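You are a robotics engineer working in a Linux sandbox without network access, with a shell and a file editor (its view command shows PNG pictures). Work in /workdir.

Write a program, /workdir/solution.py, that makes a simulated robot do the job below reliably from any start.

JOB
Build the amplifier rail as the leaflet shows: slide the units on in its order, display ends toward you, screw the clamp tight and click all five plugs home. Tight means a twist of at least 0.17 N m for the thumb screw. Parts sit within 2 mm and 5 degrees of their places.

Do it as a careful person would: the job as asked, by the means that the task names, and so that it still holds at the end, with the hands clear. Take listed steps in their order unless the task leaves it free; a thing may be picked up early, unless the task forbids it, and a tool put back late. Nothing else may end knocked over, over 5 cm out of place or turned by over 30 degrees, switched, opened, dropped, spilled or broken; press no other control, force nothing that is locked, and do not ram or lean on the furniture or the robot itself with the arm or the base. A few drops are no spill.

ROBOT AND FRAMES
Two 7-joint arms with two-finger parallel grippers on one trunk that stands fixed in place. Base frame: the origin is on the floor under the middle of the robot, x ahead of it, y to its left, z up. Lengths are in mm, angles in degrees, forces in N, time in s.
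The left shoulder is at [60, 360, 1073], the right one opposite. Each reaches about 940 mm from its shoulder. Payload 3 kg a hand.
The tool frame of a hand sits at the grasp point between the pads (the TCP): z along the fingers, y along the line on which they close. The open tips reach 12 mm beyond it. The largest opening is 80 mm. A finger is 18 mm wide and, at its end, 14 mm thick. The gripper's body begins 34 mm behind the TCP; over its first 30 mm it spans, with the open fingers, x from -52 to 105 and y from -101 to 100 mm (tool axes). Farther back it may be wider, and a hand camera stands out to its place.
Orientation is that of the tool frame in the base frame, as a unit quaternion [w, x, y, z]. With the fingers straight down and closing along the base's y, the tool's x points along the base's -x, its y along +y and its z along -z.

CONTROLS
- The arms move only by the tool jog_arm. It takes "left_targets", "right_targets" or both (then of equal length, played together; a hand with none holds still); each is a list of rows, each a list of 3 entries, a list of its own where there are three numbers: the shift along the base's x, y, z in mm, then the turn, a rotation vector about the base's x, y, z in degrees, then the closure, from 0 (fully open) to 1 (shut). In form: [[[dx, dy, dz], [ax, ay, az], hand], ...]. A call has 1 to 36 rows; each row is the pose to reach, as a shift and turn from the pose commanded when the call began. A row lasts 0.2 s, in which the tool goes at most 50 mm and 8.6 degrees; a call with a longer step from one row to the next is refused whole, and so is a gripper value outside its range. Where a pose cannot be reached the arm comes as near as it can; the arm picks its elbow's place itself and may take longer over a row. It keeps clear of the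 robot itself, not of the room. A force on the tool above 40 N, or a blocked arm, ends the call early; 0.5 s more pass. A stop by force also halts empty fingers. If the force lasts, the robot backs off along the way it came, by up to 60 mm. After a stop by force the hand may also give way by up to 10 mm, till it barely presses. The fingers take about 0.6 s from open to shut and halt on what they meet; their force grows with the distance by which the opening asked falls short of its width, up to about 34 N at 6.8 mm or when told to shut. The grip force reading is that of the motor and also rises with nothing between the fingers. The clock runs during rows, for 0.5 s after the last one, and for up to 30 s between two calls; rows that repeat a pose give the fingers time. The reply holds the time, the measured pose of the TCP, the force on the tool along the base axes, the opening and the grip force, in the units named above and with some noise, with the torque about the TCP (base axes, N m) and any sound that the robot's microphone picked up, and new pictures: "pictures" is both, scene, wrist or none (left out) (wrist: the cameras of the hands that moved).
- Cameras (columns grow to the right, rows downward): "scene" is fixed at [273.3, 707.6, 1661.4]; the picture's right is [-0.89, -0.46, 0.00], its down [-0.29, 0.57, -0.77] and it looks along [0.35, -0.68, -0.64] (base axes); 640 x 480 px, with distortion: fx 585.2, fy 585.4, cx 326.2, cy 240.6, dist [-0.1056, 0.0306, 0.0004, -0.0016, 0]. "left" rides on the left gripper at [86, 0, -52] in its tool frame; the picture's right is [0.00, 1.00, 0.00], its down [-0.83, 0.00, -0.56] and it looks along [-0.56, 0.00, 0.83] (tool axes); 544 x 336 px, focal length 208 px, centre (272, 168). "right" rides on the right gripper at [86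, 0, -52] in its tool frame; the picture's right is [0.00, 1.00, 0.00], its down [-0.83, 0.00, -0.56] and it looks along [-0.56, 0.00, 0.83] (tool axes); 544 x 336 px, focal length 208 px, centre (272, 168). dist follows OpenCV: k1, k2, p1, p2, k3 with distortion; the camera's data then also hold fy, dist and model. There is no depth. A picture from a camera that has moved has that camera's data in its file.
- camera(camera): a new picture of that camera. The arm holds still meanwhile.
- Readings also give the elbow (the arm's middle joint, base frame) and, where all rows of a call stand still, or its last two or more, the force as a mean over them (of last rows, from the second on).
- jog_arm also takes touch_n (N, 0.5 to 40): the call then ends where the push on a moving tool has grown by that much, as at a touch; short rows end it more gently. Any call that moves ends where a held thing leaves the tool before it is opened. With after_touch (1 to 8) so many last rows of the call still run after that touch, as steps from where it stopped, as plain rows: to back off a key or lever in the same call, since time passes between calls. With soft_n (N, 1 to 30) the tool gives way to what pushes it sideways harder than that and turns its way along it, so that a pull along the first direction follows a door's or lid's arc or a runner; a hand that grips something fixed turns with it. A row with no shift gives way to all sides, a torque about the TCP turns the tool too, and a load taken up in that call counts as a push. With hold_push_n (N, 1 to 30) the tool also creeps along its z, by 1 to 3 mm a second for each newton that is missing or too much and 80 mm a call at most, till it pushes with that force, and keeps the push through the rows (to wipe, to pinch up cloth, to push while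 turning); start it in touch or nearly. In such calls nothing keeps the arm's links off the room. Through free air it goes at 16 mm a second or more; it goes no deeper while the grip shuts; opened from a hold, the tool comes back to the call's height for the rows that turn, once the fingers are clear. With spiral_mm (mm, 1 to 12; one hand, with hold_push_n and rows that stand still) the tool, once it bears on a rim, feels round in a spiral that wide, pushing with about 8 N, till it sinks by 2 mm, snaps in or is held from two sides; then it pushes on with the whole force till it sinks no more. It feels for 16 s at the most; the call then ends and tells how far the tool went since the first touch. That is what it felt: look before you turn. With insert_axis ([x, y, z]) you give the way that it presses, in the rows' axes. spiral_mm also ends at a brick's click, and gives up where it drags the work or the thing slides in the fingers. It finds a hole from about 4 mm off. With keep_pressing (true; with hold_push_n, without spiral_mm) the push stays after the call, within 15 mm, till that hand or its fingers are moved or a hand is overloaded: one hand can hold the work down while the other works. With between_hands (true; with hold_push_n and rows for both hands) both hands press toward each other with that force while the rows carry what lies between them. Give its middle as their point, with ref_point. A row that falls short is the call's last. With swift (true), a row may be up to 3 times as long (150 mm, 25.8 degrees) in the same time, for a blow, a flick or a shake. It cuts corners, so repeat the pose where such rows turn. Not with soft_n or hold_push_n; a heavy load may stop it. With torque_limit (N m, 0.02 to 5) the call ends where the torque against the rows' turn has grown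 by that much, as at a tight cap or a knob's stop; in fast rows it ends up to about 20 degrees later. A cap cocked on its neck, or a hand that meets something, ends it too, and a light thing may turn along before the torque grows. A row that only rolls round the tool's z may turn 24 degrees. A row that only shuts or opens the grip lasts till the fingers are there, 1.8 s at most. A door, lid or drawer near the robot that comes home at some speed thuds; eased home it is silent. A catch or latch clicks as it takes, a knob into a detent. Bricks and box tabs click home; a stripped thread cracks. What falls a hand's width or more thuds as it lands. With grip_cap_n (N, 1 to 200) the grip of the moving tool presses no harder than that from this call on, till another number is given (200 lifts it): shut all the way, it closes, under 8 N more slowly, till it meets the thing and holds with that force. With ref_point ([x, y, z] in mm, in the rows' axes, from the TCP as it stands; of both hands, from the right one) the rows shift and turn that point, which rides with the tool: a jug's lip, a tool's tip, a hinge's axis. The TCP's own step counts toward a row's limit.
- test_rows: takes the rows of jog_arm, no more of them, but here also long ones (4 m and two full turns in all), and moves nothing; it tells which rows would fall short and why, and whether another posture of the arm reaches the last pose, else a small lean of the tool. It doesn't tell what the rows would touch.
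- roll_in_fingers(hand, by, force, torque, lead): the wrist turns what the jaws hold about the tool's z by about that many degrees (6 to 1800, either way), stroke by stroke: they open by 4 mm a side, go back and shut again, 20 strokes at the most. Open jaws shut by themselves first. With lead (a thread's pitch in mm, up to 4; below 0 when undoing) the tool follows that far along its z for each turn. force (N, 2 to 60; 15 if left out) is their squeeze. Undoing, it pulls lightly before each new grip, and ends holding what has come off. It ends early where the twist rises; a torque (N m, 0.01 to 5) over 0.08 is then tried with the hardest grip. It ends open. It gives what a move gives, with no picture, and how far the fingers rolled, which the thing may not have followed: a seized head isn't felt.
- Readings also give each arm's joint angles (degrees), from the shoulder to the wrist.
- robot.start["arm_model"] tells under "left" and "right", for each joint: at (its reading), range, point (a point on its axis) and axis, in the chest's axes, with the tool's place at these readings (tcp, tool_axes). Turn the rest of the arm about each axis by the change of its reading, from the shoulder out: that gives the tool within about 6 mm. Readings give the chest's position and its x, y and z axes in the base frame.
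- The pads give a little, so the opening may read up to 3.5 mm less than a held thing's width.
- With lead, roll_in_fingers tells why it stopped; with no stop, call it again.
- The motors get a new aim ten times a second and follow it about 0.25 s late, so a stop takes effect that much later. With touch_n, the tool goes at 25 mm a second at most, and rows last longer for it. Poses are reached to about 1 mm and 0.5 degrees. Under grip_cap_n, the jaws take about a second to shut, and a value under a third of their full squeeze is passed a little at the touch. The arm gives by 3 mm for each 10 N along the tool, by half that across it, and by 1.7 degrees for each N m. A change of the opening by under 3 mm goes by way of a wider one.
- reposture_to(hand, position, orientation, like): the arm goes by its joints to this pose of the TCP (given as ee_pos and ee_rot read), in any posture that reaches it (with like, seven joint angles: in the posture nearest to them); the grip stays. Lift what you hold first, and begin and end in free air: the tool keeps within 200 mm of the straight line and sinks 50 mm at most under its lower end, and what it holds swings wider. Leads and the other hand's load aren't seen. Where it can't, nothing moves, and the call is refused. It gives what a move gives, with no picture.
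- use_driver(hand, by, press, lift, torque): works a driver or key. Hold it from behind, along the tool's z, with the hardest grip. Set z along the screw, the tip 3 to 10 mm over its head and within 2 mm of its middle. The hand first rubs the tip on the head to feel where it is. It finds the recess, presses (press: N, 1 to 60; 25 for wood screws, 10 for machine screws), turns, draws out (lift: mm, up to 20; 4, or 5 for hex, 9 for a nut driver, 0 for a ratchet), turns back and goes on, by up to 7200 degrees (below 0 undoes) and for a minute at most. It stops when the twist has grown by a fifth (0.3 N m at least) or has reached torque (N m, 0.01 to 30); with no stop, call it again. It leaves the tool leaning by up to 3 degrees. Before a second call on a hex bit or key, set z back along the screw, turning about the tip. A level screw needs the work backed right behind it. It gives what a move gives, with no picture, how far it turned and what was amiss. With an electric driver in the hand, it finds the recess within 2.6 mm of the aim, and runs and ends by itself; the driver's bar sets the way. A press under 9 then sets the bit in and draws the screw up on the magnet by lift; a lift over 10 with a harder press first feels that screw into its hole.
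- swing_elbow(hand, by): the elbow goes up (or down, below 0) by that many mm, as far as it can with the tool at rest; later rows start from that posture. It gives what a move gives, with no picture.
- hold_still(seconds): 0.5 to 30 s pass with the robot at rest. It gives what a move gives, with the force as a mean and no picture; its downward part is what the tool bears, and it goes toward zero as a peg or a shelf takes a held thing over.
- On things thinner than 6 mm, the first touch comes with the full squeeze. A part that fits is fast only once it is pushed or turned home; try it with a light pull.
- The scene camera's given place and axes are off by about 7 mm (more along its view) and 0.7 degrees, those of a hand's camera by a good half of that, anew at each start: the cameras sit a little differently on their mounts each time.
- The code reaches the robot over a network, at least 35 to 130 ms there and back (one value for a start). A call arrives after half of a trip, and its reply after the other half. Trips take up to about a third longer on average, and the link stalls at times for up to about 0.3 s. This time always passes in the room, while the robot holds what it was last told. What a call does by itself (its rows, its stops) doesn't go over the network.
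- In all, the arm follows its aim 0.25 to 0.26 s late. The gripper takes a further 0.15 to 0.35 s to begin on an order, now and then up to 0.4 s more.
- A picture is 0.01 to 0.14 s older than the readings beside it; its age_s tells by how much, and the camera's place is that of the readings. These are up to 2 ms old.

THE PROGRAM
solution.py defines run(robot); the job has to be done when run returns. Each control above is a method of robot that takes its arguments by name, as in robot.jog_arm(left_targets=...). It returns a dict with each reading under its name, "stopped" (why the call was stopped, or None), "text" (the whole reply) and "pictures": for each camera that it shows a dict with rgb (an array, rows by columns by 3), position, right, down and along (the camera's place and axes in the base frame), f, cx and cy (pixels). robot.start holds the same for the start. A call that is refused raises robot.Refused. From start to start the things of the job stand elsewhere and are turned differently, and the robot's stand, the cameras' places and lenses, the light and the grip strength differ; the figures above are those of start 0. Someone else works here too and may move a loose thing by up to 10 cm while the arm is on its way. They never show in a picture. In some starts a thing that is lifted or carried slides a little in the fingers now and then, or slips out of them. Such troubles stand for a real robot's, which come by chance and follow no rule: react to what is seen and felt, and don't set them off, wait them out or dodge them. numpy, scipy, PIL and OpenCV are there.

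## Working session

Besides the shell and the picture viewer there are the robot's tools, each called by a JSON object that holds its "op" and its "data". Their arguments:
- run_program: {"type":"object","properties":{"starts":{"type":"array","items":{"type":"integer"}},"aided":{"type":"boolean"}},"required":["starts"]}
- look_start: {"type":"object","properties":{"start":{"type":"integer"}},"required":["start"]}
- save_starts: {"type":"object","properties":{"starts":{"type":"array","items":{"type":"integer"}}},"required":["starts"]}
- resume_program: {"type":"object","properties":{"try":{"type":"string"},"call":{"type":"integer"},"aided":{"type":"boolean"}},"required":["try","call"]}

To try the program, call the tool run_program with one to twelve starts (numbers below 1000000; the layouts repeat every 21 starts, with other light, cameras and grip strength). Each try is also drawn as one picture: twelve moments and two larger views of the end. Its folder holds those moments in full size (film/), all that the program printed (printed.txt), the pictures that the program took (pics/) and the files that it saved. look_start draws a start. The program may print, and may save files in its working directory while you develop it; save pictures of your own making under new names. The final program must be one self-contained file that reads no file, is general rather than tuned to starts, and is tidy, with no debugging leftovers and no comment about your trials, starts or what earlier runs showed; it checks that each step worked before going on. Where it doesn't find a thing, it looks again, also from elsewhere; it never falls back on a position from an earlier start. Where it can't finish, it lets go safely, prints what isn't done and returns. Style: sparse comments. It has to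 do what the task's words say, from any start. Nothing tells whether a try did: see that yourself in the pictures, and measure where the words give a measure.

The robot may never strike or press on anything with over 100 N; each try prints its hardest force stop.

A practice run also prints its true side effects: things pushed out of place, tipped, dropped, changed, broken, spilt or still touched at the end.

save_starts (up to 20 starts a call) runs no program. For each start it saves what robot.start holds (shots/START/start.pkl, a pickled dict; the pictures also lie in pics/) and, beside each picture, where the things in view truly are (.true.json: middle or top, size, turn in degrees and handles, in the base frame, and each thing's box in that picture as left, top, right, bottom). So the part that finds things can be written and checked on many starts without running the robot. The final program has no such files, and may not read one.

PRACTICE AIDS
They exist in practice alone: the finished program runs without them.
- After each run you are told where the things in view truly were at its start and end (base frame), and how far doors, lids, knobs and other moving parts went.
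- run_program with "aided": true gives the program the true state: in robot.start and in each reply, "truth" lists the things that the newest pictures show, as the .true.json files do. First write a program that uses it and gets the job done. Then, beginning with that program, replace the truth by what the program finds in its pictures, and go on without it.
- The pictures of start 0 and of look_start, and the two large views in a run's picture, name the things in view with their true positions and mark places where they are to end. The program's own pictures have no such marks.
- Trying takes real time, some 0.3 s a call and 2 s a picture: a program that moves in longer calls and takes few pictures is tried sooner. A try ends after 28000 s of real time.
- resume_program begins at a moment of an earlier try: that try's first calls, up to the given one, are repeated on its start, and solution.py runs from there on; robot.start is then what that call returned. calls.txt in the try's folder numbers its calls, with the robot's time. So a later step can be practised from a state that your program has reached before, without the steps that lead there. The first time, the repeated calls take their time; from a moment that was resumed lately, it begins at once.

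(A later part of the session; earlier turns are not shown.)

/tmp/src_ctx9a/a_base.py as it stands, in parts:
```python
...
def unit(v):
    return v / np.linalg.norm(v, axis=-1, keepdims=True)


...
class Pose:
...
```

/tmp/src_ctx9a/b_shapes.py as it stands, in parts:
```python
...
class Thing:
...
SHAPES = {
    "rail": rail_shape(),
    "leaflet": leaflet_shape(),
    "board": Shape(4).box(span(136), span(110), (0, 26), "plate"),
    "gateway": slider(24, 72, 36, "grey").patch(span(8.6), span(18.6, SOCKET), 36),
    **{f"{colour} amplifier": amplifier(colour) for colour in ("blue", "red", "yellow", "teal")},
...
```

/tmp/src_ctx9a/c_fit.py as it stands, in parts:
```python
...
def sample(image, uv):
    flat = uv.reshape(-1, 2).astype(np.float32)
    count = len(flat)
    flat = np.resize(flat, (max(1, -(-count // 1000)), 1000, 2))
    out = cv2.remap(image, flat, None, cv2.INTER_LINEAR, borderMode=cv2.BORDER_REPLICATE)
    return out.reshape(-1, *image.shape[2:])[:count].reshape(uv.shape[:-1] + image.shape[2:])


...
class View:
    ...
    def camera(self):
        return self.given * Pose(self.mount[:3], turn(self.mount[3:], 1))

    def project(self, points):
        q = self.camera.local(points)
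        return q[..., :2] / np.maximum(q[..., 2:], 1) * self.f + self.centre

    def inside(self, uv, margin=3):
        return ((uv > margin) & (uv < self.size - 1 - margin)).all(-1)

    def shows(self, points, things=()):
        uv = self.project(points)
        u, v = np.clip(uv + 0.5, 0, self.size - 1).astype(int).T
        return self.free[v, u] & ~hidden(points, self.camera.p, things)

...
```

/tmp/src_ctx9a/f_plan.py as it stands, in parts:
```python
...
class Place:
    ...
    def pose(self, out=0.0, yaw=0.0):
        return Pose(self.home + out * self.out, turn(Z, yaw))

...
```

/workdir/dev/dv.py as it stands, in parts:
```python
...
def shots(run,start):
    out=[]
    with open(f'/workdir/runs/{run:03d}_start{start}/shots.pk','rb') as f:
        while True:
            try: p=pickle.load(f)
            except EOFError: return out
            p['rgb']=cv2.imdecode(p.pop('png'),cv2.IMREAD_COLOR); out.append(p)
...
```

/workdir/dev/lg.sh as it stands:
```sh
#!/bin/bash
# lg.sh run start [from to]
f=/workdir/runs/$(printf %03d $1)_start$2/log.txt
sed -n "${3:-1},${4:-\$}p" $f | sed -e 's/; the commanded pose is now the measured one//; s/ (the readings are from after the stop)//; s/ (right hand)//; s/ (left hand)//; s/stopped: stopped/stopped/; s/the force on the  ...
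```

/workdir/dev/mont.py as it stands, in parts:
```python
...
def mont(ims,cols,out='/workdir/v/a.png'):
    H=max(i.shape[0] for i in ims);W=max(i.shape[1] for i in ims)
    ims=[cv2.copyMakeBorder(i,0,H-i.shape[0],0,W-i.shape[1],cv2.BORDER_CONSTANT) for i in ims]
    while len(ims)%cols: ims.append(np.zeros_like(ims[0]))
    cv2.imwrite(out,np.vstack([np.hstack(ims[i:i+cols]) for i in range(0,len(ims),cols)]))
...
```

{"op": "run_program", "data": {"starts": [84,85,86,87,88,89,90,91,92,93,94,98]}}

```text
start 84: the program ran to its end; ended at 1308 s after 621 calls; force stops 0; side effects: none; picture: runs/031_start84/film.png
truly, at the start (base frame, mm): gateway unit middle [698.0, -513.0, 758.0], turned 56.0 degrees; rail amplifier middle [574.0, -448.0, 759.0], turned 37.0 degrees; rail amplifier middle [801.0, -195.0, 759.0], turned 39.0 degrees; rail amplifier middle [677.0, -297.0, 759.0], turned -104.0 degrees; rail amplifier middle [665.0, -382.0, 759.0], turned -168.0 degrees; end unit middle [908.0, -392.0, 758.0], turned -25.0 degrees; end clamp middle [757.0, -328.0, 750.0], turned -36.0 degrees; terminal plug middle [808.0, -8.0, 752.0], turned -25.0 degrees; amplifier plug middle [802.0, 110.0, 752.0], turned 46.0 degrees; amplifier plug middle [625.0, -51.0, 745.0], turned 47.0 degrees; amplifier plug middle [771.0, 4.0, 752.0], turned 133.0 degrees; amplifier plug middle [809.0, 178.0, 752.0], turned -121.0 degrees; thumb screw middle [594.0, 122.0, 748.0], turned -175.0 degrees; plug board middle [715.0, 102.0, 753.0], turned -90.0 degrees; amplifier rail leaflet middle [948.0, -112.0, 873.0], turned -90.0 degrees
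truly, at the end (base frame, mm): gateway unit middle [725.0, -50.0, 773.0], turned -90.0 degrees; rail amplifier middle [725.0, -69.0, 774.0], turned -90.0 degrees; rail amplifier middle [725.0, -81.0, 774.0], turned -90.0 degrees; rail amplifier middle [725.0, -93.0, 774.0], turned -90.0 degrees; rail amplifier middle [725.0, -105.0, 774.0], turned -90.0 degrees; end unit middle [725.0, -117.0, 773.0], turned -90.0 degrees; end clamp middle [725.0, -132.0, 765.0], turned -90.0 degrees; terminal plug middle [749.0, -50.0, 795.0], turned -90.0 degrees; amplifier plug middle [749.0, -80.0, 795.0], turned 90.0 degrees; amplifier plug middle [748.0, -92.0, 795.0], turned -89.0 degrees; amplifier plug middle [749.0, -104.0, 795.0], turned -91.0 degrees; amplifier plug middle [749.0, -68.0, 795.0], turned -90.0 degrees; thumb screw middle [725.0, -131.0, 782.0], turned 107.0 degrees; amplifier rail leaflet middle [948.0, -112.0, 873.0], turned -90.0 degrees; blue work shorts middle [673.0, 665.0, 743.0]
Trying again: stopped in row 12 (right hand): the held thing left the tool; the commanded pose is now the measured one
Trying again: the red amplifier has slid in the fingers
The rail is built.
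sim 1308 s, real 1776 s, cpu 132 s, 90 pics

start 85: the program ran to its end; ended at 1021 s after 471 calls; force stops 0; side effects: none; picture: runs/031_start85/film.png
truly, at the start (base frame, mm): gateway unit middle [569.0, -199.0, 758.0], turned 172.0 degrees; rail amplifier middle [687.0, -368.0, 759.0], turned 121.0 degrees; rail amplifier middle [705.0, -299.0, 759.0], turned 66.0 degrees; rail amplifier middle [657.0, -219.0, 759.0], turned 46.0 degrees; rail amplifier middle [636.0, -125.0, 759.0], turned -149.0 degrees; end unit middle [696.0, -449.0, 758.0], turned 166.0 degrees; end clamp middle [821.0, -500.0, 750.0], turned -17.0 degrees; terminal plug middle [818.0, 31.0, 752.0], turned -88.0 degrees; amplifier plug middle [582.0, -95.0, 752.0], turned -150.0 degrees; amplifier plug middle [762.0, -127.0, 758.0], turned -150.0 degrees; amplifier plug middle [806.0, -114.0, 752.0], turned 81.0 degrees; amplifier plug middle [674.0, 200.0, 752.0], turned 8.0 degrees; thumb screw middle [587.0, 162.0, 748.0], turned -74.0 degrees; plug board middle [715.0, 102.0, 753.0], turned -90.0 degrees
truly, at the end (base frame, mm): gateway unit middle [725.0, -50.0, 773.0], turned -90.0 degrees; rail amplifier middle [725.0, -68.0, 774.0], turned -90.0 degrees; rail amplifier middle [725.0, -80.0, 774.0], turned -90.0 degrees; rail amplifier middle [725.0, -92.0, 774.0], turned -90.0 degrees; rail amplifier middle [725.0, -104.0, 774.0], turned -90.0 degrees; end unit middle [725.0, -116.0, 773.0], turned -90.0 degrees; end clamp middle [725.0, -131.0, 765.0], turned -90.0 degrees; terminal plug middle [749.0, -50.0, 795.0], turned -89.0 degrees; amplifier plug middle [748.0, -104.0, 795.0], turned -90.0 degrees; amplifier plug middle [748.0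, -92.0, 795.0], turned 90.0 degrees; amplifier plug middle [749.0, -80.0, 795.0], turned -90.0 degrees; amplifier plug middle [749.0, -68.0, 795.0], turned 90.0 degrees; thumb screw middle [725.0, -131.0, 782.0], turned -45.0 degrees; blue work shorts middle [673.0, 665.0, 743.0]
Trying again: the arm fell short
The rail is built.
sim 1021 s, real 1822 s, cpu 137 s, 73 pics

start 86: the program ran to its end; ended at 1252 s after 564 calls; force stops 0; side effects: none; picture: runs/031_start86/film.png
truly, at the start (base frame, mm): gateway unit middle [835.0, -383.0, 758.0], turned 87.0 degrees; rail amplifier middle [674.0, -266.0, 759.0], turned 113.0 degrees; rail amplifier middle [651.0, -74.0, 759.0], turned 97.0 degrees; rail amplifier middle [682.0, -152.0, 759.0], turned 116.0 degrees; rail amplifier middle [685.0, -376.0, 759.0], turned -106.0 degrees; end unit middle [838.0, -228.0, 758.0], turned 12.0 degrees; end clamp middle [725.0, -530.0, 750.0], turned 0.0 degrees; terminal plug middle [764.0, 218.0, 752.0], turned 26.0 degrees; amplifier plug middle [852.0, 74.0, 752.0], turned -14.0 degrees; amplifier plug middle [663.0, -21.0, 752.0], turned 89.0 degrees; amplifier plug middle [860.0, -35.0, 752.0], turned -88.0 degrees; amplifier plug middle [745.0, -174.0, 758.0], turned -71.0 degrees; thumb screw middle [658.0, 35.0, 751.0], turned -115.0 degrees; plug board middle [715.0, 104.0, 753.0], turned -100.0 degrees; amplifier rail leaflet middle [1007.0, -60.0, 873.0], turned -97.0 degrees
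truly, at the end (base frame, mm): gateway unit middle [775.0, -50.0, 773.0], turned -90.0 degrees; rail amplifier middle [775.0, -68.0, 774.0], turned -90.0 degrees; rail amplifier middle [775.0, -80.0, 774.0], turned -90.0 degrees; rail amplifier middle [775.0, -92.0, 774.0], turned -90.0 degrees; rail amplifier middle [775.0, -104.0, 774.0], turned -90.0 degrees; end unit middle [775.0, -116.0, 773.0], turned -90.0 degrees; end clamp middle [775.0, -131.0, 765.0], turned 90.0 degrees; terminal plug middle [798.0, -50.0, 795.0], turned -89.0 degrees; amplifier plug middle [798.0, -104.0, 795.0], turned 90.0 degrees; amplifier plug middle [798.0, -92.0, 795.0], turned 90.0 degrees; amplifier plug middle [798.0, -68.0, 795.0], turned 90.0 degrees; amplifier plug middle [799.0, -80.0, 795.0], turned -90.0 degrees; thumb screw middle [775.0, -131.0, 782.0], turned -42.0 degrees
Trying again: stopped in row 9 (right hand): the held thing left the tool; the commanded pose is now the measured one
Trying again: the red amplifier on the rail is not in its place
The rail is built.
sim 1252 s, real 1882 s, cpu 167 s, 92 pics

start 87: the program ran to its end; ended at 1264 s after 576 calls; force stops 0; side effects: none; picture: runs/031_start87/film.png
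truly, at the start (base frame, mm): gateway unit middle [826.0, -518.0, 758.0], turned -6.0 degrees; rail amplifier middle [630.0, -412.0, 759.0], turned -140.0 degrees; rail amplifier middle [642.0, -323.0, 759.0], turned -178.0 degrees; rail amplifier middle [750.0, -460.0, 759.0], turned 111.0 degrees; rail amplifier middle [639.0, -201.0, 759.0], turned 101.0 degrees; end unit middle [794.0, -232.0, 758.0], turned -179.0 degrees; end clamp middle [579.0, -313.0, 750.0], turned 168.0 degrees; terminal plug middle [678.0, 162.0, 752.0], turned -177.0 degrees; amplifier plug middle [794.0, -156.0, 752.0], turned 0.0 degrees; amplifier plug middle [577.0, -85.0, 752.0], turned -143.0 degrees; amplifier plug middle [807.0, 72.0, 752.0], turned -90.0 degrees; amplifier plug middle [688.0, -114.0, 758.0], turned -109.0 degrees; thumb screw middle [790.0, -39.0, 748.0], turned -72.0 degrees
truly, at the end (base frame, mm): gateway unit middle [725.0, -100.0, 773.0], turned -90.0 degrees; rail amplifier middle [725.0, -118.0, 774.0], turned -90.0 degrees; rail amplifier middle [725.0, -130.0, 774.0], turned -90.0 degrees; rail amplifier middle [725.0, -142.0, 774.0], turned -90.0 degrees; rail amplifier middle [725.0, -154.0, 774.0], turned -90.0 degrees; end unit middle [725.0, -167.0, 773.0], turned -90.0 degrees; end clamp middle [725.0, -182.0, 765.0], turned -90.0 degrees; terminal plug middle [748.0, -100.0, 795.0], turned -90.0 degrees; amplifier plug middle [749.0, -155.0, 795.0], turned 90.0 degrees; amplifier plug middle [748.0, -142.0, 795.0], turned -91.0 degrees; amplifier plug middle [748.0, -118.0, 795.0], turned 90.0 degrees; amplifier plug middle [748.0, -131.0, 795.0], turned -90.0 degrees; thumb screw middle [725.0, -181.0, 782.0], turned 86.0 degrees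; amplifier rail leaflet middle [941.0, -160.0, 873.0], turned -88.0 degrees; blue work shorts middle [673.0, 615.0, 743.0]
Trying again: the gateway has slid in the fingers
Trying again: stopped in row 12 (right hand): the held thing left the tool; the commanded pose is now the measured one
Trying again: the screw has left the fingers
The rail is built.
sim 1264 s, real 1831 s, cpu 165 s, 99 pics

start 88: the program ran to its end; ended at 1156 s after 531 calls; force stops 0; side effects: none; picture: runs/031_start88/film.png
truly, at the start (base frame, mm): gateway unit middle [636.0, -104.0, 758.0], turned 37.0 degrees; rail amplifier middle [682.0, -286.0, 759.0], turned 6.0 degrees; rail amplifier middle [788.0, -338.0, 759.0], turned -72.0 degrees; rail amplifier middle [645.0, -529.0, 759.0], turned 171.0 degrees; rail amplifier middle [717.0, -433.0, 759.0], turned -89.0 degrees; end unit middle [746.0, -276.0, 758.0], turned 129.0 degrees; end clamp middle [606.0, -429.0, 750.0], turned 154.0 degrees; terminal plug middle [679.0, 113.0, 752.0], turned 119.0 degrees; amplifier plug middle [716.0, -132.0, 752.0], turned 103.0 degrees; amplifier plug middle [664.0, -184.0, 752.0], turned -140.0 degrees; amplifier plug middle [652.0, -11.0, 752.0], turned 103.0 degrees; amplifier plug middle [806.0, 18.0, 752.0], turned 33.0 degrees; thumb screw middle [624.0, 54.0, 748.0], turned 147.0 degrees; plug board middle [765.0, 102.0, 753.0], turned -90.0 degrees
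truly, at the end (base frame, mm): gateway unit middle [775.0, -50.0, 773.0], turned -90.0 degrees; rail amplifier middle [775.0, -68.0, 774.0], turned -90.0 degrees; rail amplifier middle [775.0, -80.0, 774.0], turned -90.0 degrees; rail amplifier middle [775.0, -92.0, 774.0], turned -90.0 degrees; rail amplifier middle [775.0, -104.0, 774.0], turned -90.0 degrees; end unit middle [775.0, -116.0, 773.0], turned -90.0 degrees; end clamp middle [775.0, -131.0, 765.0], turned -90.0 degrees; terminal plug middle [798.0, -50.0, 795.0], turned 90.0 degrees; amplifier plug middle [798.0, -68.0, 795.0], turned 89.0 degrees; amplifier plug middle [798.0, -104.0, 795.0], turned -90.0 degrees; amplifier plug middle [798.0, -92.0, 795.0], turned -90.0 degrees; amplifier plug middle [798.0, -80.0, 795.0], turned 90.0 degrees; thumb screw middle [775.0, -131.0, 782.0], turned -2.0 degrees; amplifier rail leaflet middle [956.0, -179.0, 873.0], turned -95.0 degrees
Trying again: the white plug may lie the other way round
Trying again: the white plug may lie the other way round
Trying again: stopped in row 17 (right hand): the held thing left the tool; the commanded pose is now the measured one
The rail is built.
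sim 1156 s, real 1804 s, cpu 163 s, 86 pics

start 89: the program ran to its end; ended at 1217 s after 563 calls; force stops 0; side effects: none; picture: runs/031_start89/film.png
truly, at the start (base frame, mm): gateway unit middle [619.0, -457.0, 758.0], turned 48.0 degrees; rail amplifier middle [607.0, -199.0, 759.0], turned 83.0 degrees; rail amplifier middle [940.0, -487.0, 759.0], turned 166.0 degrees; rail amplifier middle [644.0, -341.0, 759.0], turned -65.0 degrees; rail amplifier middle [616.0, -271.0, 759.0], turned 154.0 degrees; end unit middle [739.0, -352.0, 758.0], turned -66.0 degrees; end clamp middle [693.0, -513.0, 750.0], turned 4.0 degrees; terminal plug middle [724.0, -220.0, 769.0], turned -108.0 degrees; amplifier plug middle [812.0, 56.0, 752.0], turned 68.0 degrees; amplifier plug middle [629.0, 106.0, 752.0], turned -166.0 degrees; amplifier plug middle [764.0, 156.0, 752.0], turned -43.0 degrees; amplifier plug middle [607.0, 8.0, 752.0], turned 179.0 degrees; thumb screw middle [774.0, -285.0, 748.0], turned 60.0 degrees; plug board middle [715.0, 52.0, 753.0], turned -90.0 degrees
truly, at the end (base frame, mm): gateway unit middle [725.0, -101.0, 773.0], turned -90.0 degrees; rail amplifier middle [725.0, -119.0, 774.0], turned -90.0 degrees; rail amplifier middle [725.0, -131.0, 774.0], turned -90.0 degrees; rail amplifier middle [725.0, -143.0, 774.0], turned -90.0 degrees; rail amplifier middle [725.0, -155.0, 774.0], turned -90.0 degrees; end unit middle [725.0, -167.0, 773.0], turned -90.0 degrees; end clamp middle [725.0, -182.0, 765.0], turned 90.0 degrees; terminal plug middle [749.0, -101.0, 795.0], turned -90.0 degrees; amplifier plug middle [749.0, -143.0, 795.0], turned 90.0 degrees; amplifier plug middle [748.0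, -131.0, 795.0], turned -90.0 degrees; amplifier plug middle [748.0, -119.0, 795.0], turned 90.0 degrees; amplifier plug middle [749.0, -155.0, 796.0], turned -89.0 degrees; thumb screw middle [725.0, -181.0, 782.0], turned 112.0 degrees
Trying again: stopped in row 8 (right hand): the held thing left the tool; the commanded pose is now the measured one
Trying again: the white plug may lie the other way round
The rail is built.
sim 1216 s, real 1851 s, cpu 201 s, 98 pics

start 90: the program ran to its end; ended at 1182 s after 546 calls; force stops 0; side effects: none; picture: runs/031_start90/film.png
truly, at the start (base frame, mm): gateway unit middle [629.0, -264.0, 758.0], turned 18.0 degrees; rail amplifier middle [745.0, -258.0, 759.0], turned -11.0 degrees; rail amplifier middle [611.0, -52.0, 759.0], turned 165.0 degrees; rail amplifier middle [771.0, -423.0, 759.0], turned -62.0 degrees; rail amplifier middle [581.0, -468.0, 759.0], turned 100.0 degrees; end unit middle [758.0, -333.0, 758.0], turned 110.0 degrees; end clamp middle [562.0, -391.0, 750.0], turned 96.0 degrees; terminal plug middle [606.0, 117.0, 752.0], turned 178.0 degrees; amplifier plug middle [643.0, -169.0, 745.0], turned 3.0 degrees; amplifier plug middle [624.0, 180.0, 752.0], turned 160.0 degrees; amplifier plug middle [816.0, 44.0, 752.0], turned -47.0 degrees; amplifier plug middle [743.0, 188.0, 752.0], turned 66.0 degrees; thumb screw middle [760.0, -162.0, 755.0], turned 147.0 degrees; plug board middle [715.0, 102.0, 753.0], turned -90.0 degrees; amplifier rail leaflet middle [955.0, -146.0, 873.0], turned -91.0 degrees
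truly, at the end (base frame, mm): gateway unit middle [725.0, -50.0, 773.0], turned -90.0 degrees; rail amplifier middle [725.0, -68.0, 774.0], turned -90.0 degrees; rail amplifier middle [725.0, -80.0, 774.0], turned -90.0 degrees; rail amplifier middle [725.0, -92.0, 774.0], turned -90.0 degrees; rail amplifier middle [725.0, -104.0, 774.0], turned -90.0 degrees; end unit middle [725.0, -116.0, 773.0], turned -90.0 degrees; end clamp middle [725.0, -131.0, 765.0], turned -90.0 degrees; terminal plug middle [749.0, -50.0, 795.0], turned -91.0 degrees; amplifier plug middle [749.0, -104.0, 795.0], turned 90.0 degrees; amplifier plug middle [748.0, -80.0, 795.0], turned 91.0 degrees; amplifier plug middle [748.0, -93.0, 795.0], turned 89.0 degrees; amplifier plug middle [749.0, -68.0, 795.0], turned -90.0 degrees; thumb screw middle [725.0, -131.0, 782.0], turned -37.0 degrees; amplifier rail leaflet middle [955.0, -146.0, 873.0], turned -91.0 degrees; blue work shorts middle [673.0, 665.0, 743.0]
Trying again: stopped in row 7 (right hand): the held thing left the tool; the commanded pose is now the measured one
Trying again: the gateway has slid in the fingers
Trying again: stopped in row 8 (right hand): the held thing left the tool; the commanded pose is now the measured one
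Trying again: the white plug may lie the other way round
The rail is built.
sim 1182 s, real 1731 s, cpu 146 s, 87 pics

start 91: the program ran to its end; ended at 1248 s after 596 calls; force stops 0; side effects: none; picture: runs/031_start91/film.png
truly, at the start (base frame, mm): gateway unit middle [785.0, -287.0, 758.0], turned 124.0 degrees; rail amplifier middle [560.0, -146.0, 759.0], turned -51.0 degrees; rail amplifier middle [819.0, -521.0, 759.0], turned 130.0 degrees; rail amplifier middle [719.0, -350.0, 759.0], turned -169.0 degrees; rail amplifier middle [581.0, -372.0, 759.0], turned 69.0 degrees; end unit middle [658.0, -203.0, 758.0], turned 175.0 degrees; end clamp middle [801.0, -193.0, 750.0], turned 49.0 degrees; terminal plug middle [583.0, 31.0, 752.0], turned -16.0 degrees; amplifier plug middle [694.0, -81.0, 758.0], turned -67.0 degrees; amplifier plug middle [637.0, 26.0, 745.0], turned -91.0 degrees; amplifier plug middle [797.0, -68.0, 752.0], turned 14.0 degrees; amplifier plug middle [655.0, -70.0, 752.0], turned 23.0 degrees; thumb screw middle [580.0, 69.0, 748.0], turned -78.0 degrees; plug board middle [735.0, 71.0, 753.0], turned -106.0 degrees
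truly, at the end (base frame, mm): gateway unit middle [725.0, -50.0, 773.0], turned -90.0 degrees; rail amplifier middle [725.0, -68.0, 774.0], turned -90.0 degrees; rail amplifier middle [725.0, -80.0, 774.0], turned -90.0 degrees; rail amplifier middle [725.0, -92.0, 774.0], turned -90.0 degrees; rail amplifier middle [725.0, -104.0, 774.0], turned -90.0 degrees; end unit middle [725.0, -116.0, 773.0], turned -90.0 degrees; end clamp middle [725.0, -131.0, 765.0], turned -90.0 degrees; terminal plug middle [748.0, -50.0, 795.0], turned -90.0 degrees; amplifier plug middle [748.0, -80.0, 795.0], turned -90.0 degrees; amplifier plug middle [748.0, -92.0, 795.0], turned -90.0 degrees; amplifier plug middle [749.0, -68.0, 795.0], turned 90.0 degrees; amplifier plug middle [749.0, -104.0, 795.0], turned -91.0 degrees; thumb screw middle [725.0, -131.0, 782.0], turned -73.0 degrees; amplifier rail leaflet middle [949.0, -171.0, 873.0], turned -92.0 degrees; blue work shorts middle [673.0, 665.0, 743.0]
Trying again: the end unit may lie the other way round
Trying again: the green plug has turned in the fingers
Trying again: the white plug may lie the other way round
Trying again: the end unit may lie the other way round
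Trying again: the clamp may lie the other way round
Trying again: stopped in row 1 (right hand): the held thing left the tool; the commanded pose is now the measured one
The rail is built.
sim 1248 s, real 1826 s, cpu 144 s, 97 pics

start 92: the program ran to its end; ended at 1116 s after 548 calls; force stops 0; side effects: none; picture: runs/031_start92/film.png
truly, at the start (base frame, mm): gateway unit middle [836.0, -158.0, 758.0], turned 2.0 degrees; rail amplifier middle [622.0, -324.0, 759.0], turned 136.0 degrees; rail amplifier middle [776.0, -438.0, 759.0], turned 91.0 degrees; rail amplifier middle [642.0, -404.0, 759.0], turned 82.0 degrees; rail amplifier middle [635.0, -504.0, 759.0], turned -175.0 degrees; end unit middle [941.0, -393.0, 758.0], turned -17.0 degrees; end clamp middle [810.0, -301.0, 750.0], turned 66.0 degrees; terminal plug middle [666.0, -92.0, 752.0], turned 144.0 degrees; amplifier plug middle [678.0, 79.0, 752.0], turned 152.0 degrees; amplifier plug middle [667.0, -160.0, 752.0], turned 2.0 degrees; amplifier plug middle [688.0, 122.0, 745.0], turned -15.0 degrees; amplifier plug middle [664.0, -268.0, 752.0], turned 15.0 degrees; thumb screw middle [661.0, -51.0, 749.0], turned -146.0 degrees; plug board middle [794.0, 91.0, 753.0], turned -82.0 degrees
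truly, at the end (base frame, mm): gateway unit middle [775.0, -50.0, 773.0], turned -90.0 degrees; rail amplifier middle [775.0, -68.0, 774.0], turned -89.0 degrees; rail amplifier middle [775.0, -80.0, 774.0], turned -89.0 degrees; rail amplifier middle [775.0, -93.0, 774.0], turned -89.0 degrees; rail amplifier middle [775.0, -105.0, 774.0], turned -89.0 degrees; end unit middle [775.0, -117.0, 773.0], turned -89.0 degrees; end clamp middle [775.0, -131.0, 765.0], turned 91.0 degrees; terminal plug middle [799.0, -50.0, 795.0], turned -90.0 degrees; amplifier plug middle [798.0, -80.0, 795.0], turned -89.0 degrees; amplifier plug middle [798.0, -104.0, 795.0], turned 92.0 degrees; amplifier plug middle [798.0, -68.0, 795.0], turned -89.0 degrees; amplifier plug middle [799.0, -92.0, 795.0], turned 91.0 degrees; thumb screw middle [775.0, -131.0, 782.0], turned 60.0 degrees; amplifier rail leaflet middle [1003.0, -121.0, 873.0], turned -88.0 degrees
Trying again: the end unit may lie the other way round
Trying again: stopped in row 3 (right hand): the force on the tool changed by as much as was asked; the commanded pose now lies on the row's line, as far along as the tool got
The rail is built.
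sim 1116 s, real 1765 s, cpu 141 s, 86 pics

start 93: the program ran to its end; ended at 1078 s after 511 calls; force stops 0; side effects: none; picture: runs/031_start93/film.png
truly, at the start (base frame, mm): gateway unit middle [616.0, -177.0, 758.0], turned 48.0 degrees; rail amplifier middle [648.0, -626.0, 759.0], turned 15.0 degrees; rail amplifier middle [734.0, -399.0, 759.0], turned 2.0 degrees; rail amplifier middle [656.0, -426.0, 759.0], turned 18.0 degrees; rail amplifier middle [797.0, -621.0, 759.0], turned -11.0 degrees; end unit middle [646.0, -310.0, 758.0], turned 143.0 degrees; end clamp middle [587.0, -400.0, 750.0], turned 122.0 degrees; terminal plug middle [690.0, 119.0, 752.0], turned -27.0 degrees; amplifier plug middle [771.0, -185.0, 758.0], turned 148.0 degrees; amplifier plug middle [739.0, -93.0, 745.0], turned -75.0 degrees; amplifier plug middle [754.0, -336.0, 752.0], turned -24.0 degrees; amplifier plug middle [657.0, 107.0, 752.0], turned -23.0 degrees; thumb screw middle [781.0, -257.0, 751.0], turned 120.0 degrees; plug board middle [739.0, -11.0, 753.0], turned -86.0 degrees; amplifier rail leaflet middle [952.0, -258.0, 873.0], turned -87.0 degrees
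truly, at the end (base frame, mm): gateway unit middle [725.0, -151.0, 773.0], turned -90.0 degrees; rail amplifier middle [725.0, -169.0, 774.0], turned -90.0 degrees; rail amplifier middle [725.0, -181.0, 774.0], turned -90.0 degrees; rail amplifier middle [725.0, -193.0, 774.0], turned -90.0 degrees; rail amplifier middle [725.0, -205.0, 774.0], turned -90.0 degrees; end unit middle [725.0, -217.0, 773.0], turned -90.0 degrees; end clamp middle [725.0, -232.0, 765.0], turned -90.0 degrees; terminal plug middle [748.0, -150.0, 795.0], turned -90.0 degrees; amplifier plug middle [748.0, -193.0, 795.0], turned -90.0 degrees; amplifier plug middle [749.0, -205.0, 795.0], turned 89.0 degrees; amplifier plug middle [749.0, -181.0, 795.0], turned 89.0 degrees; amplifier plug middle [748.0, -169.0, 795.0], turned 89.0 degrees; thumb screw middle [725.0, -231.0, 782.0], turned 145.0 degrees; amplifier rail leaflet middle [952.0, -258.0, 873.0], turned -87.0 degrees; blue work shorts middle [673.0, 565.0, 743.0]
Trying again: the end unit may lie the other way round
Trying again: the end unit may lie the other way round
The rail is built.
sim 1078 s, real 1654 s, cpu 164 s, 82 pics

start 94: the program ran to its end; ended at 1028 s after 479 calls; force stops 0; side effects: none; picture: runs/031_start94/film.png
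truly, at the start (base frame, mm): gateway unit middle [641.0, -171.0, 758.0], turned 26.0 degrees; rail amplifier middle [665.0, -344.0, 759.0], turned 46.0 degrees; rail amplifier middle [765.0, -302.0, 759.0], turned -113.0 degrees; rail amplifier middle [788.0, -185.0, 759.0], turned 13.0 degrees; rail amplifier middle [569.0, -420.0, 759.0], turned 169.0 degrees; end unit middle [675.0, -497.0, 758.0], turned 46.0 degrees; end clamp middle [622.0, -417.0, 750.0], turned 33.0 degrees; terminal plug middle [591.0, -75.0, 752.0], turned 77.0 degrees; amplifier plug middle [725.0, -131.0, 762.0], turned -69.0 degrees; amplifier plug middle [646.0, 1.0, 752.0], turned 101.0 degrees; amplifier plug middle [605.0, -22.0, 752.0], turned -167.0 degrees; amplifier plug middle [802.0, -103.0, 752.0], turned 155.0 degrees; thumb screw middle [565.0, 18.0, 748.0], turned 56.0 degrees; plug board middle [715.0, 52.0, 753.0], turned -90.0 degrees
truly, at the end (base frame, mm): gateway unit middle [725.0, -100.0, 773.0], turned -90.0 degrees; rail amplifier middle [725.0, -118.0, 774.0], turned -90.0 degrees; rail amplifier middle [725.0, -130.0, 774.0], turned -90.0 degrees; rail amplifier middle [725.0, -142.0, 774.0], turned -90.0 degrees; rail amplifier middle [725.0, -154.0, 774.0], turned -90.0 degrees; end unit middle [725.0, -166.0, 773.0], turned -90.0 degrees; end clamp middle [725.0, -181.0, 765.0], turned 90.0 degrees; terminal plug middle [749.0, -100.0, 795.0], turned 90.0 degrees; amplifier plug middle [749.0, -142.0, 795.0], turned 90.0 degrees; amplifier plug middle [748.0, -118.0, 795.0], turned 89.0 degrees; amplifier plug middle [749.0, -154.0, 795.0], turned -90.0 degrees; amplifier plug middle [748.0, -130.0, 796.0], turned -90.0 degrees; thumb screw middle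 [725.0, -181.0, 782.0], turned -75.0 degrees; amplifier rail leaflet middle [964.0, -187.0, 873.0], turned -92.0 degrees; blue work shorts middle [673.0, 615.0, 743.0]
The rail is built.
sim 1028 s, real 1797 s, cpu 135 s, 74 pics

start 98: the program ran to its end; ended at 1061 s after 484 calls; force stops 0; side effects: none; picture: runs/031_start98/film.png
truly, at the start (base frame, mm): gateway unit middle [632.0, -238.0, 758.0], turned 128.0 degrees; rail amplifier middle [800.0, -362.0, 759.0], turned 110.0 degrees; rail amplifier middle [702.0, -80.0, 759.0], turned -148.0 degrees; rail amplifier middle [655.0, -461.0, 759.0], turned 137.0 degrees; rail amplifier middle [672.0, -376.0, 759.0], turned -87.0 degrees; end unit middle [776.0, -478.0, 758.0], turned 142.0 degrees; end clamp middle [766.0, -294.0, 750.0], turned 25.0 degrees; terminal plug middle [748.0, 187.0, 746.0], turned 26.0 degrees; amplifier plug middle [735.0, 10.0, 752.0], turned -128.0 degrees; amplifier plug middle [643.0, -23.0, 752.0], turned -54.0 degrees; amplifier plug middle [602.0, 185.0, 752.0], turned -68.0 degrees; amplifier plug middle [835.0, -232.0, 752.0], turned -62.0 degrees; thumb screw middle [741.0, -174.0, 754.0], turned -151.0 degrees; plug board middle [661.0, 118.0, 753.0], turned -82.0 degrees; door middle [-1.0, -566.0, 999.0], turned to 0.0 degrees (shut 0.0, open 100.0)
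truly, at the end (base frame, mm): gateway unit middle [775.0, -50.0, 773.0], turned -90.0 degrees; rail amplifier middle [775.0, -68.0, 774.0], turned -90.0 degrees; rail amplifier middle [775.0, -80.0, 774.0], turned -90.0 degrees; rail amplifier middle [775.0, -92.0, 774.0], turned -90.0 degrees; rail amplifier middle [775.0, -104.0, 774.0], turned -90.0 degrees; end unit middle [775.0, -117.0, 773.0], turned -91.0 degrees; end clamp middle [775.0, -132.0, 765.0], turned 90.0 degrees; terminal plug middle [799.0, -50.0, 795.0], turned -89.0 degrees; amplifier plug middle [799.0, -104.0, 795.0], turned -89.0 degrees; amplifier plug middle [799.0, -92.0, 795.0], turned 89.0 degrees; amplifier plug middle [799.0, -68.0, 795.0], turned -90.0 degrees; amplifier plug middle [798.0, -80.0, 795.0], turned -90.0 degrees; thumb screw middle [775.0, -131.0, 782.0], turned -11.0 degrees; amplifier rail leaflet middle [1000.0, -168.0, 873.0], turned -89.0 degrees
truly, parts that move: door turns from 0 (shut) to 100 (open) degrees: 0 at the start, 0 to 0 on the way, 0 at the end
The rail is built.
sim 1061 s, real 1585 s, cpu 135 s, 75 pics
```

View /workdir/runs/031_start94/film.png

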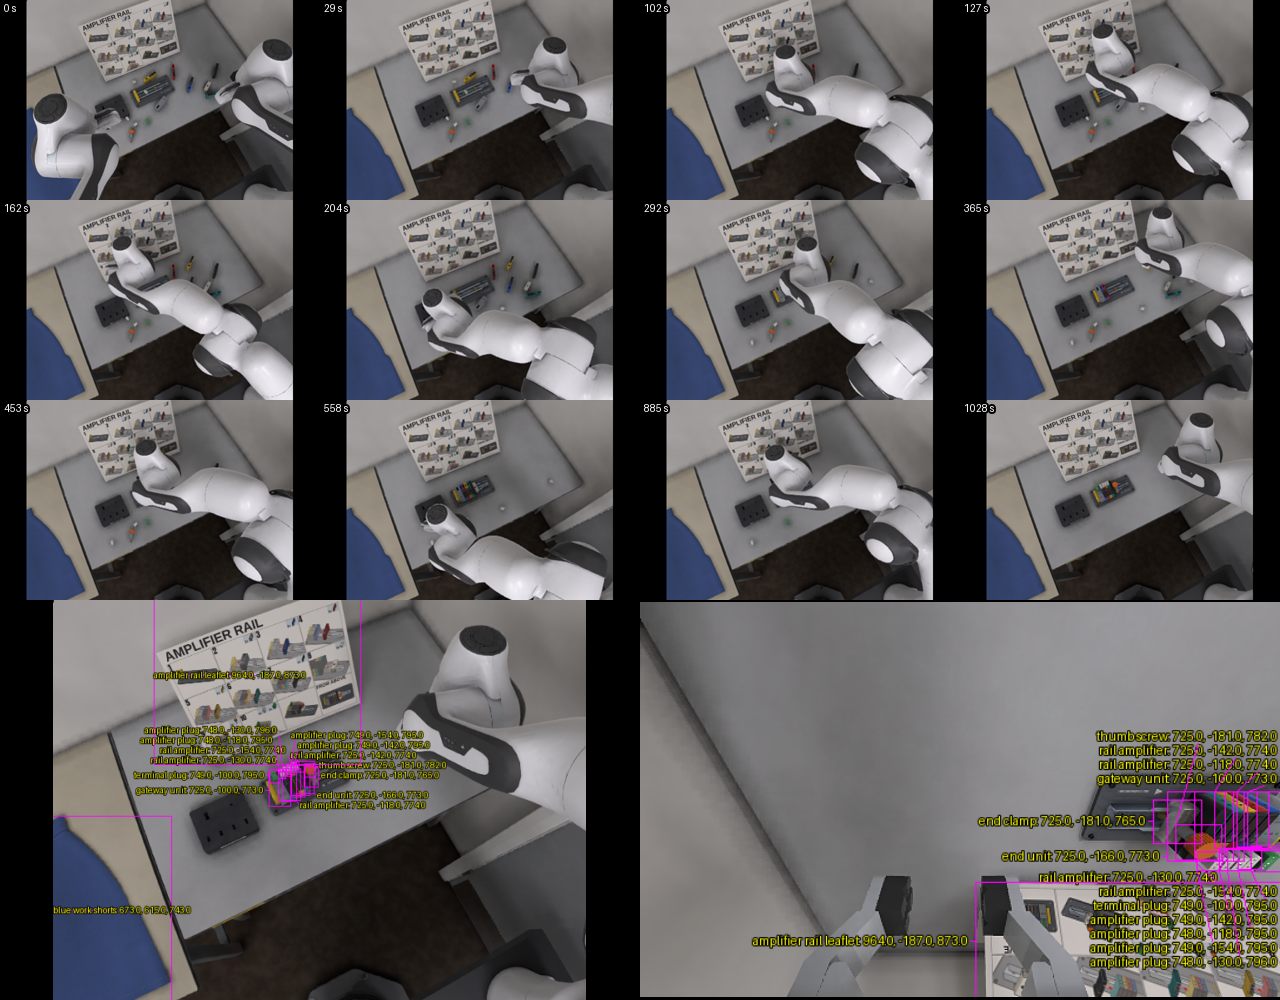

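```bash
cd /workdir/dev; export OMP_NUM_THREADS=1 OPENBLAS_NUM_THREADS=1; cat rj.py | head -40; cat pv.py; cd ..; for s in 85 92 86; do echo == $s; W=200 dev/lg.sh 31 $s | grep -n -m1 -B9 -A6 -E '!! (the arm fell|stopped in row 3: touch|the red amplifier on)' ; done
```

```text
from pv import *
from cal import Fake
def restore(S,i,n):
    s=S[i]; j=Job(Fake(n)); mk=lambda k:[Thing(a,SHAPES[a],Pose(p,R)) for a,p,R in s[k]]
    j.fittings,j.mounted,j.loose=mk('fittings'),mk('mounted'),mk('loose'); j.rail=j.fittings[0]
    j.room=[Thing("bench", BENCH, j.rail.pose), Thing("walls", WALLS, j.rail.pose)]; j.todo=PLACES[len(j.mounted):]
    return j
def view(j,s):
    arm=j.left if s['hand']=='left' else j.right; arm.mount[:]=s['mount']; arm.look=lambda: mkv(s,arm.mount); return j.look(arm)
def d(j,t): return '%s@%s yaw%.0f tilt%.1f q%.2f/%.2f'%(t.name,j.rail.pose.local(t.pose.p).round(1),heading(t.pose.R[:,0]),angle(t.pose.R[:,2],Z),t.score,t.support)
"""pv.py run start idx... [-z zoom] : pictures of a run with what the program believed"""
from dv import *
def things(s): return [Thing(n,SHAPES[n],Pose(p,R)) for k in ('fittings','mounted','loose','load') for n,p,R in s[k]]
def render(s,over=True,z=1,box=None,gain=1.3,T=None):
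    v=mkv(s,s['mount']); T=things(s) if T is None else T; x0,y0,x1,y1=box or (0,0,544,336)
    im=(255*(v.rgb[y0:y1,x0:x1,::-1]/255)**(1/gain)).astype(np.uint8); im=cv2.resize(im,None,fx=z,fy=z,interpolation=cv2.INTER_CUBIC)
    for t in T if over else ():
        for p in edge_points(t,v,T)[1]: cv2.circle(im,tuple(np.round(((p-[x0,y0]+.5)*z-.5)*16).astype(int)),7,(255,0,255),-1,cv2.LINE_AA,4)
    return cv2.rotate(im,cv2.ROTATE_180)
if __name__=='__main__':
    import argparse; a=argparse.ArgumentParser(); a.add_argument('n',type=int,nargs='+'); a.add_argument('-z',type=float,default=1); a.add_argument('-b',type=int,nargs=4); a.add_argument('-c',type=int,default=2); a.add_argument('-r',action='store_true'); a=a.parse_args()
    S=shots(*a.n[:2]); ims=[]
    for i in a.n[2:]:
        im=render(S[i],not a.r,a.z,a.b).copy(); cv2.putText(im,str(i),(3,16),0,0.6,(0,255,255),1); ims.append(im)
    mont(ims,a.c)
== 85
261- 784 > r [60.3 24.3 66.5] load [65.7 23.8 41.8] F [-3.1 1.4 16.2] w 17.2 elbow 249.9 | heard: snap
262- 790 confirm white plug in the teal amplifier
263- 790 pic 53
264- 790 = None [724.64 -36.9 740.] -89.90 0s
265- 790 seen_in white plug in the teal amplifier [view]
266- 790 = white plug@[66.4 23. 55.7] yaw-90 tilt0 q0.48/0.56 0s
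267- 790 = 0.0 0s
268- 790 plug_in white plug in the yellow amplifier
269- 790 hover right white plug@[-44.5 -150.4 12.] yaw80 tilt0 q0.00/0.00 grip[5. 0. 23.3] z[0. 0. -1.] w18 3
270: 793 !! the arm fell short
271- 793 !! the arm fell short
272- 793 recover the arm fell short
273- 793 plug_in white plug in the yellow amplifier
274- 793 hover right white plug@[-44.5 -150.4 12.] yaw80 tilt0 q0.00/0.00 grip[5. 0. 23.3] z[0. 0. -1.] w18 3
275- 797 pic 54
276- 797 seen white plug@[-44.8 -149.8 12.] yaw80 tilt0 q0.53/0.60
== 92
390- 981 = None w 17.3 F [-0.7 0. 0.3] 0s
391- 988 pic 75
392- 988 = view white plug@[30.7 21.8 86.4] yaw90 tilt0 q0.00/0.66 grip[5.6 -0.7 24.1] z[0.17 0. -0.98] w18 w 17.3 1s
393- 988 = None [775.11 -37.5 739.99] -90.06 0s
394- 988 over_hole white plug in the blue amplifier 180
395- 992 pic 76
396- 992 = view white plug@[31.3 25.1 75.4] yaw90 tilt1 q0.00/0.63 grip[5.6 -0.7 24.2] z[0.18 0. -0.98] w18 w 17.3 1s
397- 992 = None [775.18 -37.79 739.99] -90.05 0s
398- 994 > r [25.2 24.2 83.4] load [31. 23.5 59.3] F [0.5 0.2 1.1] w 17.3 elbow 224.0 | stopped in row 3: touch
399: 994 !! stopped in row 3: touch
400- 994 !! stopped in row 3: touch
401- 994 recover stopped in row 3: touch
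402- 998 put_away right
403- 1007 > r [-50.6 -133.8 24.7] load [-45.3 -135.6 0.5] F [0. 0.1 0.3] w 17.3 elbow 201.4 | stopped in row 8: touch
404- 1010 plug_in white plug in the blue amplifier
405- 1010 hover right white plug@[-45.3 -135.6 12.] yaw80 tilt0 q0.00/0.00 grip[5. 0. 24.7] z[0.17 0. -0.98] w18 3
== 86
230- 509 = red amplifier@[45.4 0.4 33.7] yaw-90 tilt0 q0.97/0.79 0s
231- 509 views_of [775.63 -80.63 773.8]
232- 512 pic 43
233- 516 pic 44
234- 523 pic 45
235- 523 = [view, view, view] 1s
236- 523 = None [775.39 -38.04 740.] -89.97 0s
237- 523 seen_in red amplifier on the rail [view, view, view]
238- 523 = red amplifier@[46.1 0.4 33.8] yaw-90 tilt0 q0.76/0.66 0s
239: 523 !! the red amplifier on the rail is not in its place
240- 523 !! the red amplifier on the rail is not in its place
241- 523 recover the red amplifier on the rail is not in its place
242- 523 views_of [775.85 -84.12 773.78]
243- 525 pic 46
244- 528 pic 47
245- 532 pic 48
```

```bash
cd /workdir/dev; export OMP_NUM_THREADS=1 OPENBLAS_NUM_THREADS=1; cat > t40.py <<'E'
from rj import *
ims=[]
for run,st in [(31,s) for s in (84,85,86,87,88,89,90,91,92,93,94,98)]+[(30,s) for s in (74,79,34,36,38,40,20,33)]:
    S=shots(run,st); last=S[-1]; f=[Thing(a,SHAPES[a],Pose(p,R)) for a,p,R in last['fittings']]; lf=f[1]
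    xs=np.arange(-205,205,0.7); zs=np.arange(95,0,-0.7)
    pts=lf.pose(np.stack(np.meshgrid(xs,[0],zs,indexing='ij'),-1).reshape(len(xs),len(zs),3).transpose(1,0,2))
    best=np.zeros(pts.shape[:2]); out=np.zeros(pts.shape[:2]+(3,),np.float32)
    for s in S[:40]:
        v=mkv(s,s['mount']); uv=v.project(pts); ok=v.shows(pts.reshape(-1,3)).reshape(best.shape)&v.inside(uv)
        d=pts-v.camera.p; w=ok*np.abs(unit(d)@lf.pose.R[:,1])/np.linalg.norm(d,axis=2)**2
        c=sample(v.rgb,uv); m=w>best; out[m]=c[m]; best[m]=w[m]
    im=np.clip(out*230/np.percentile(out,90),0,255).astype(np.uint8)[...,::-1].copy(); cv2.putText(im,str(st),(3,16),0,0.6,(0,0,255),2); ims.append(im)
mont(ims,3)
E
python t40.py
```

```text
(no output)
```

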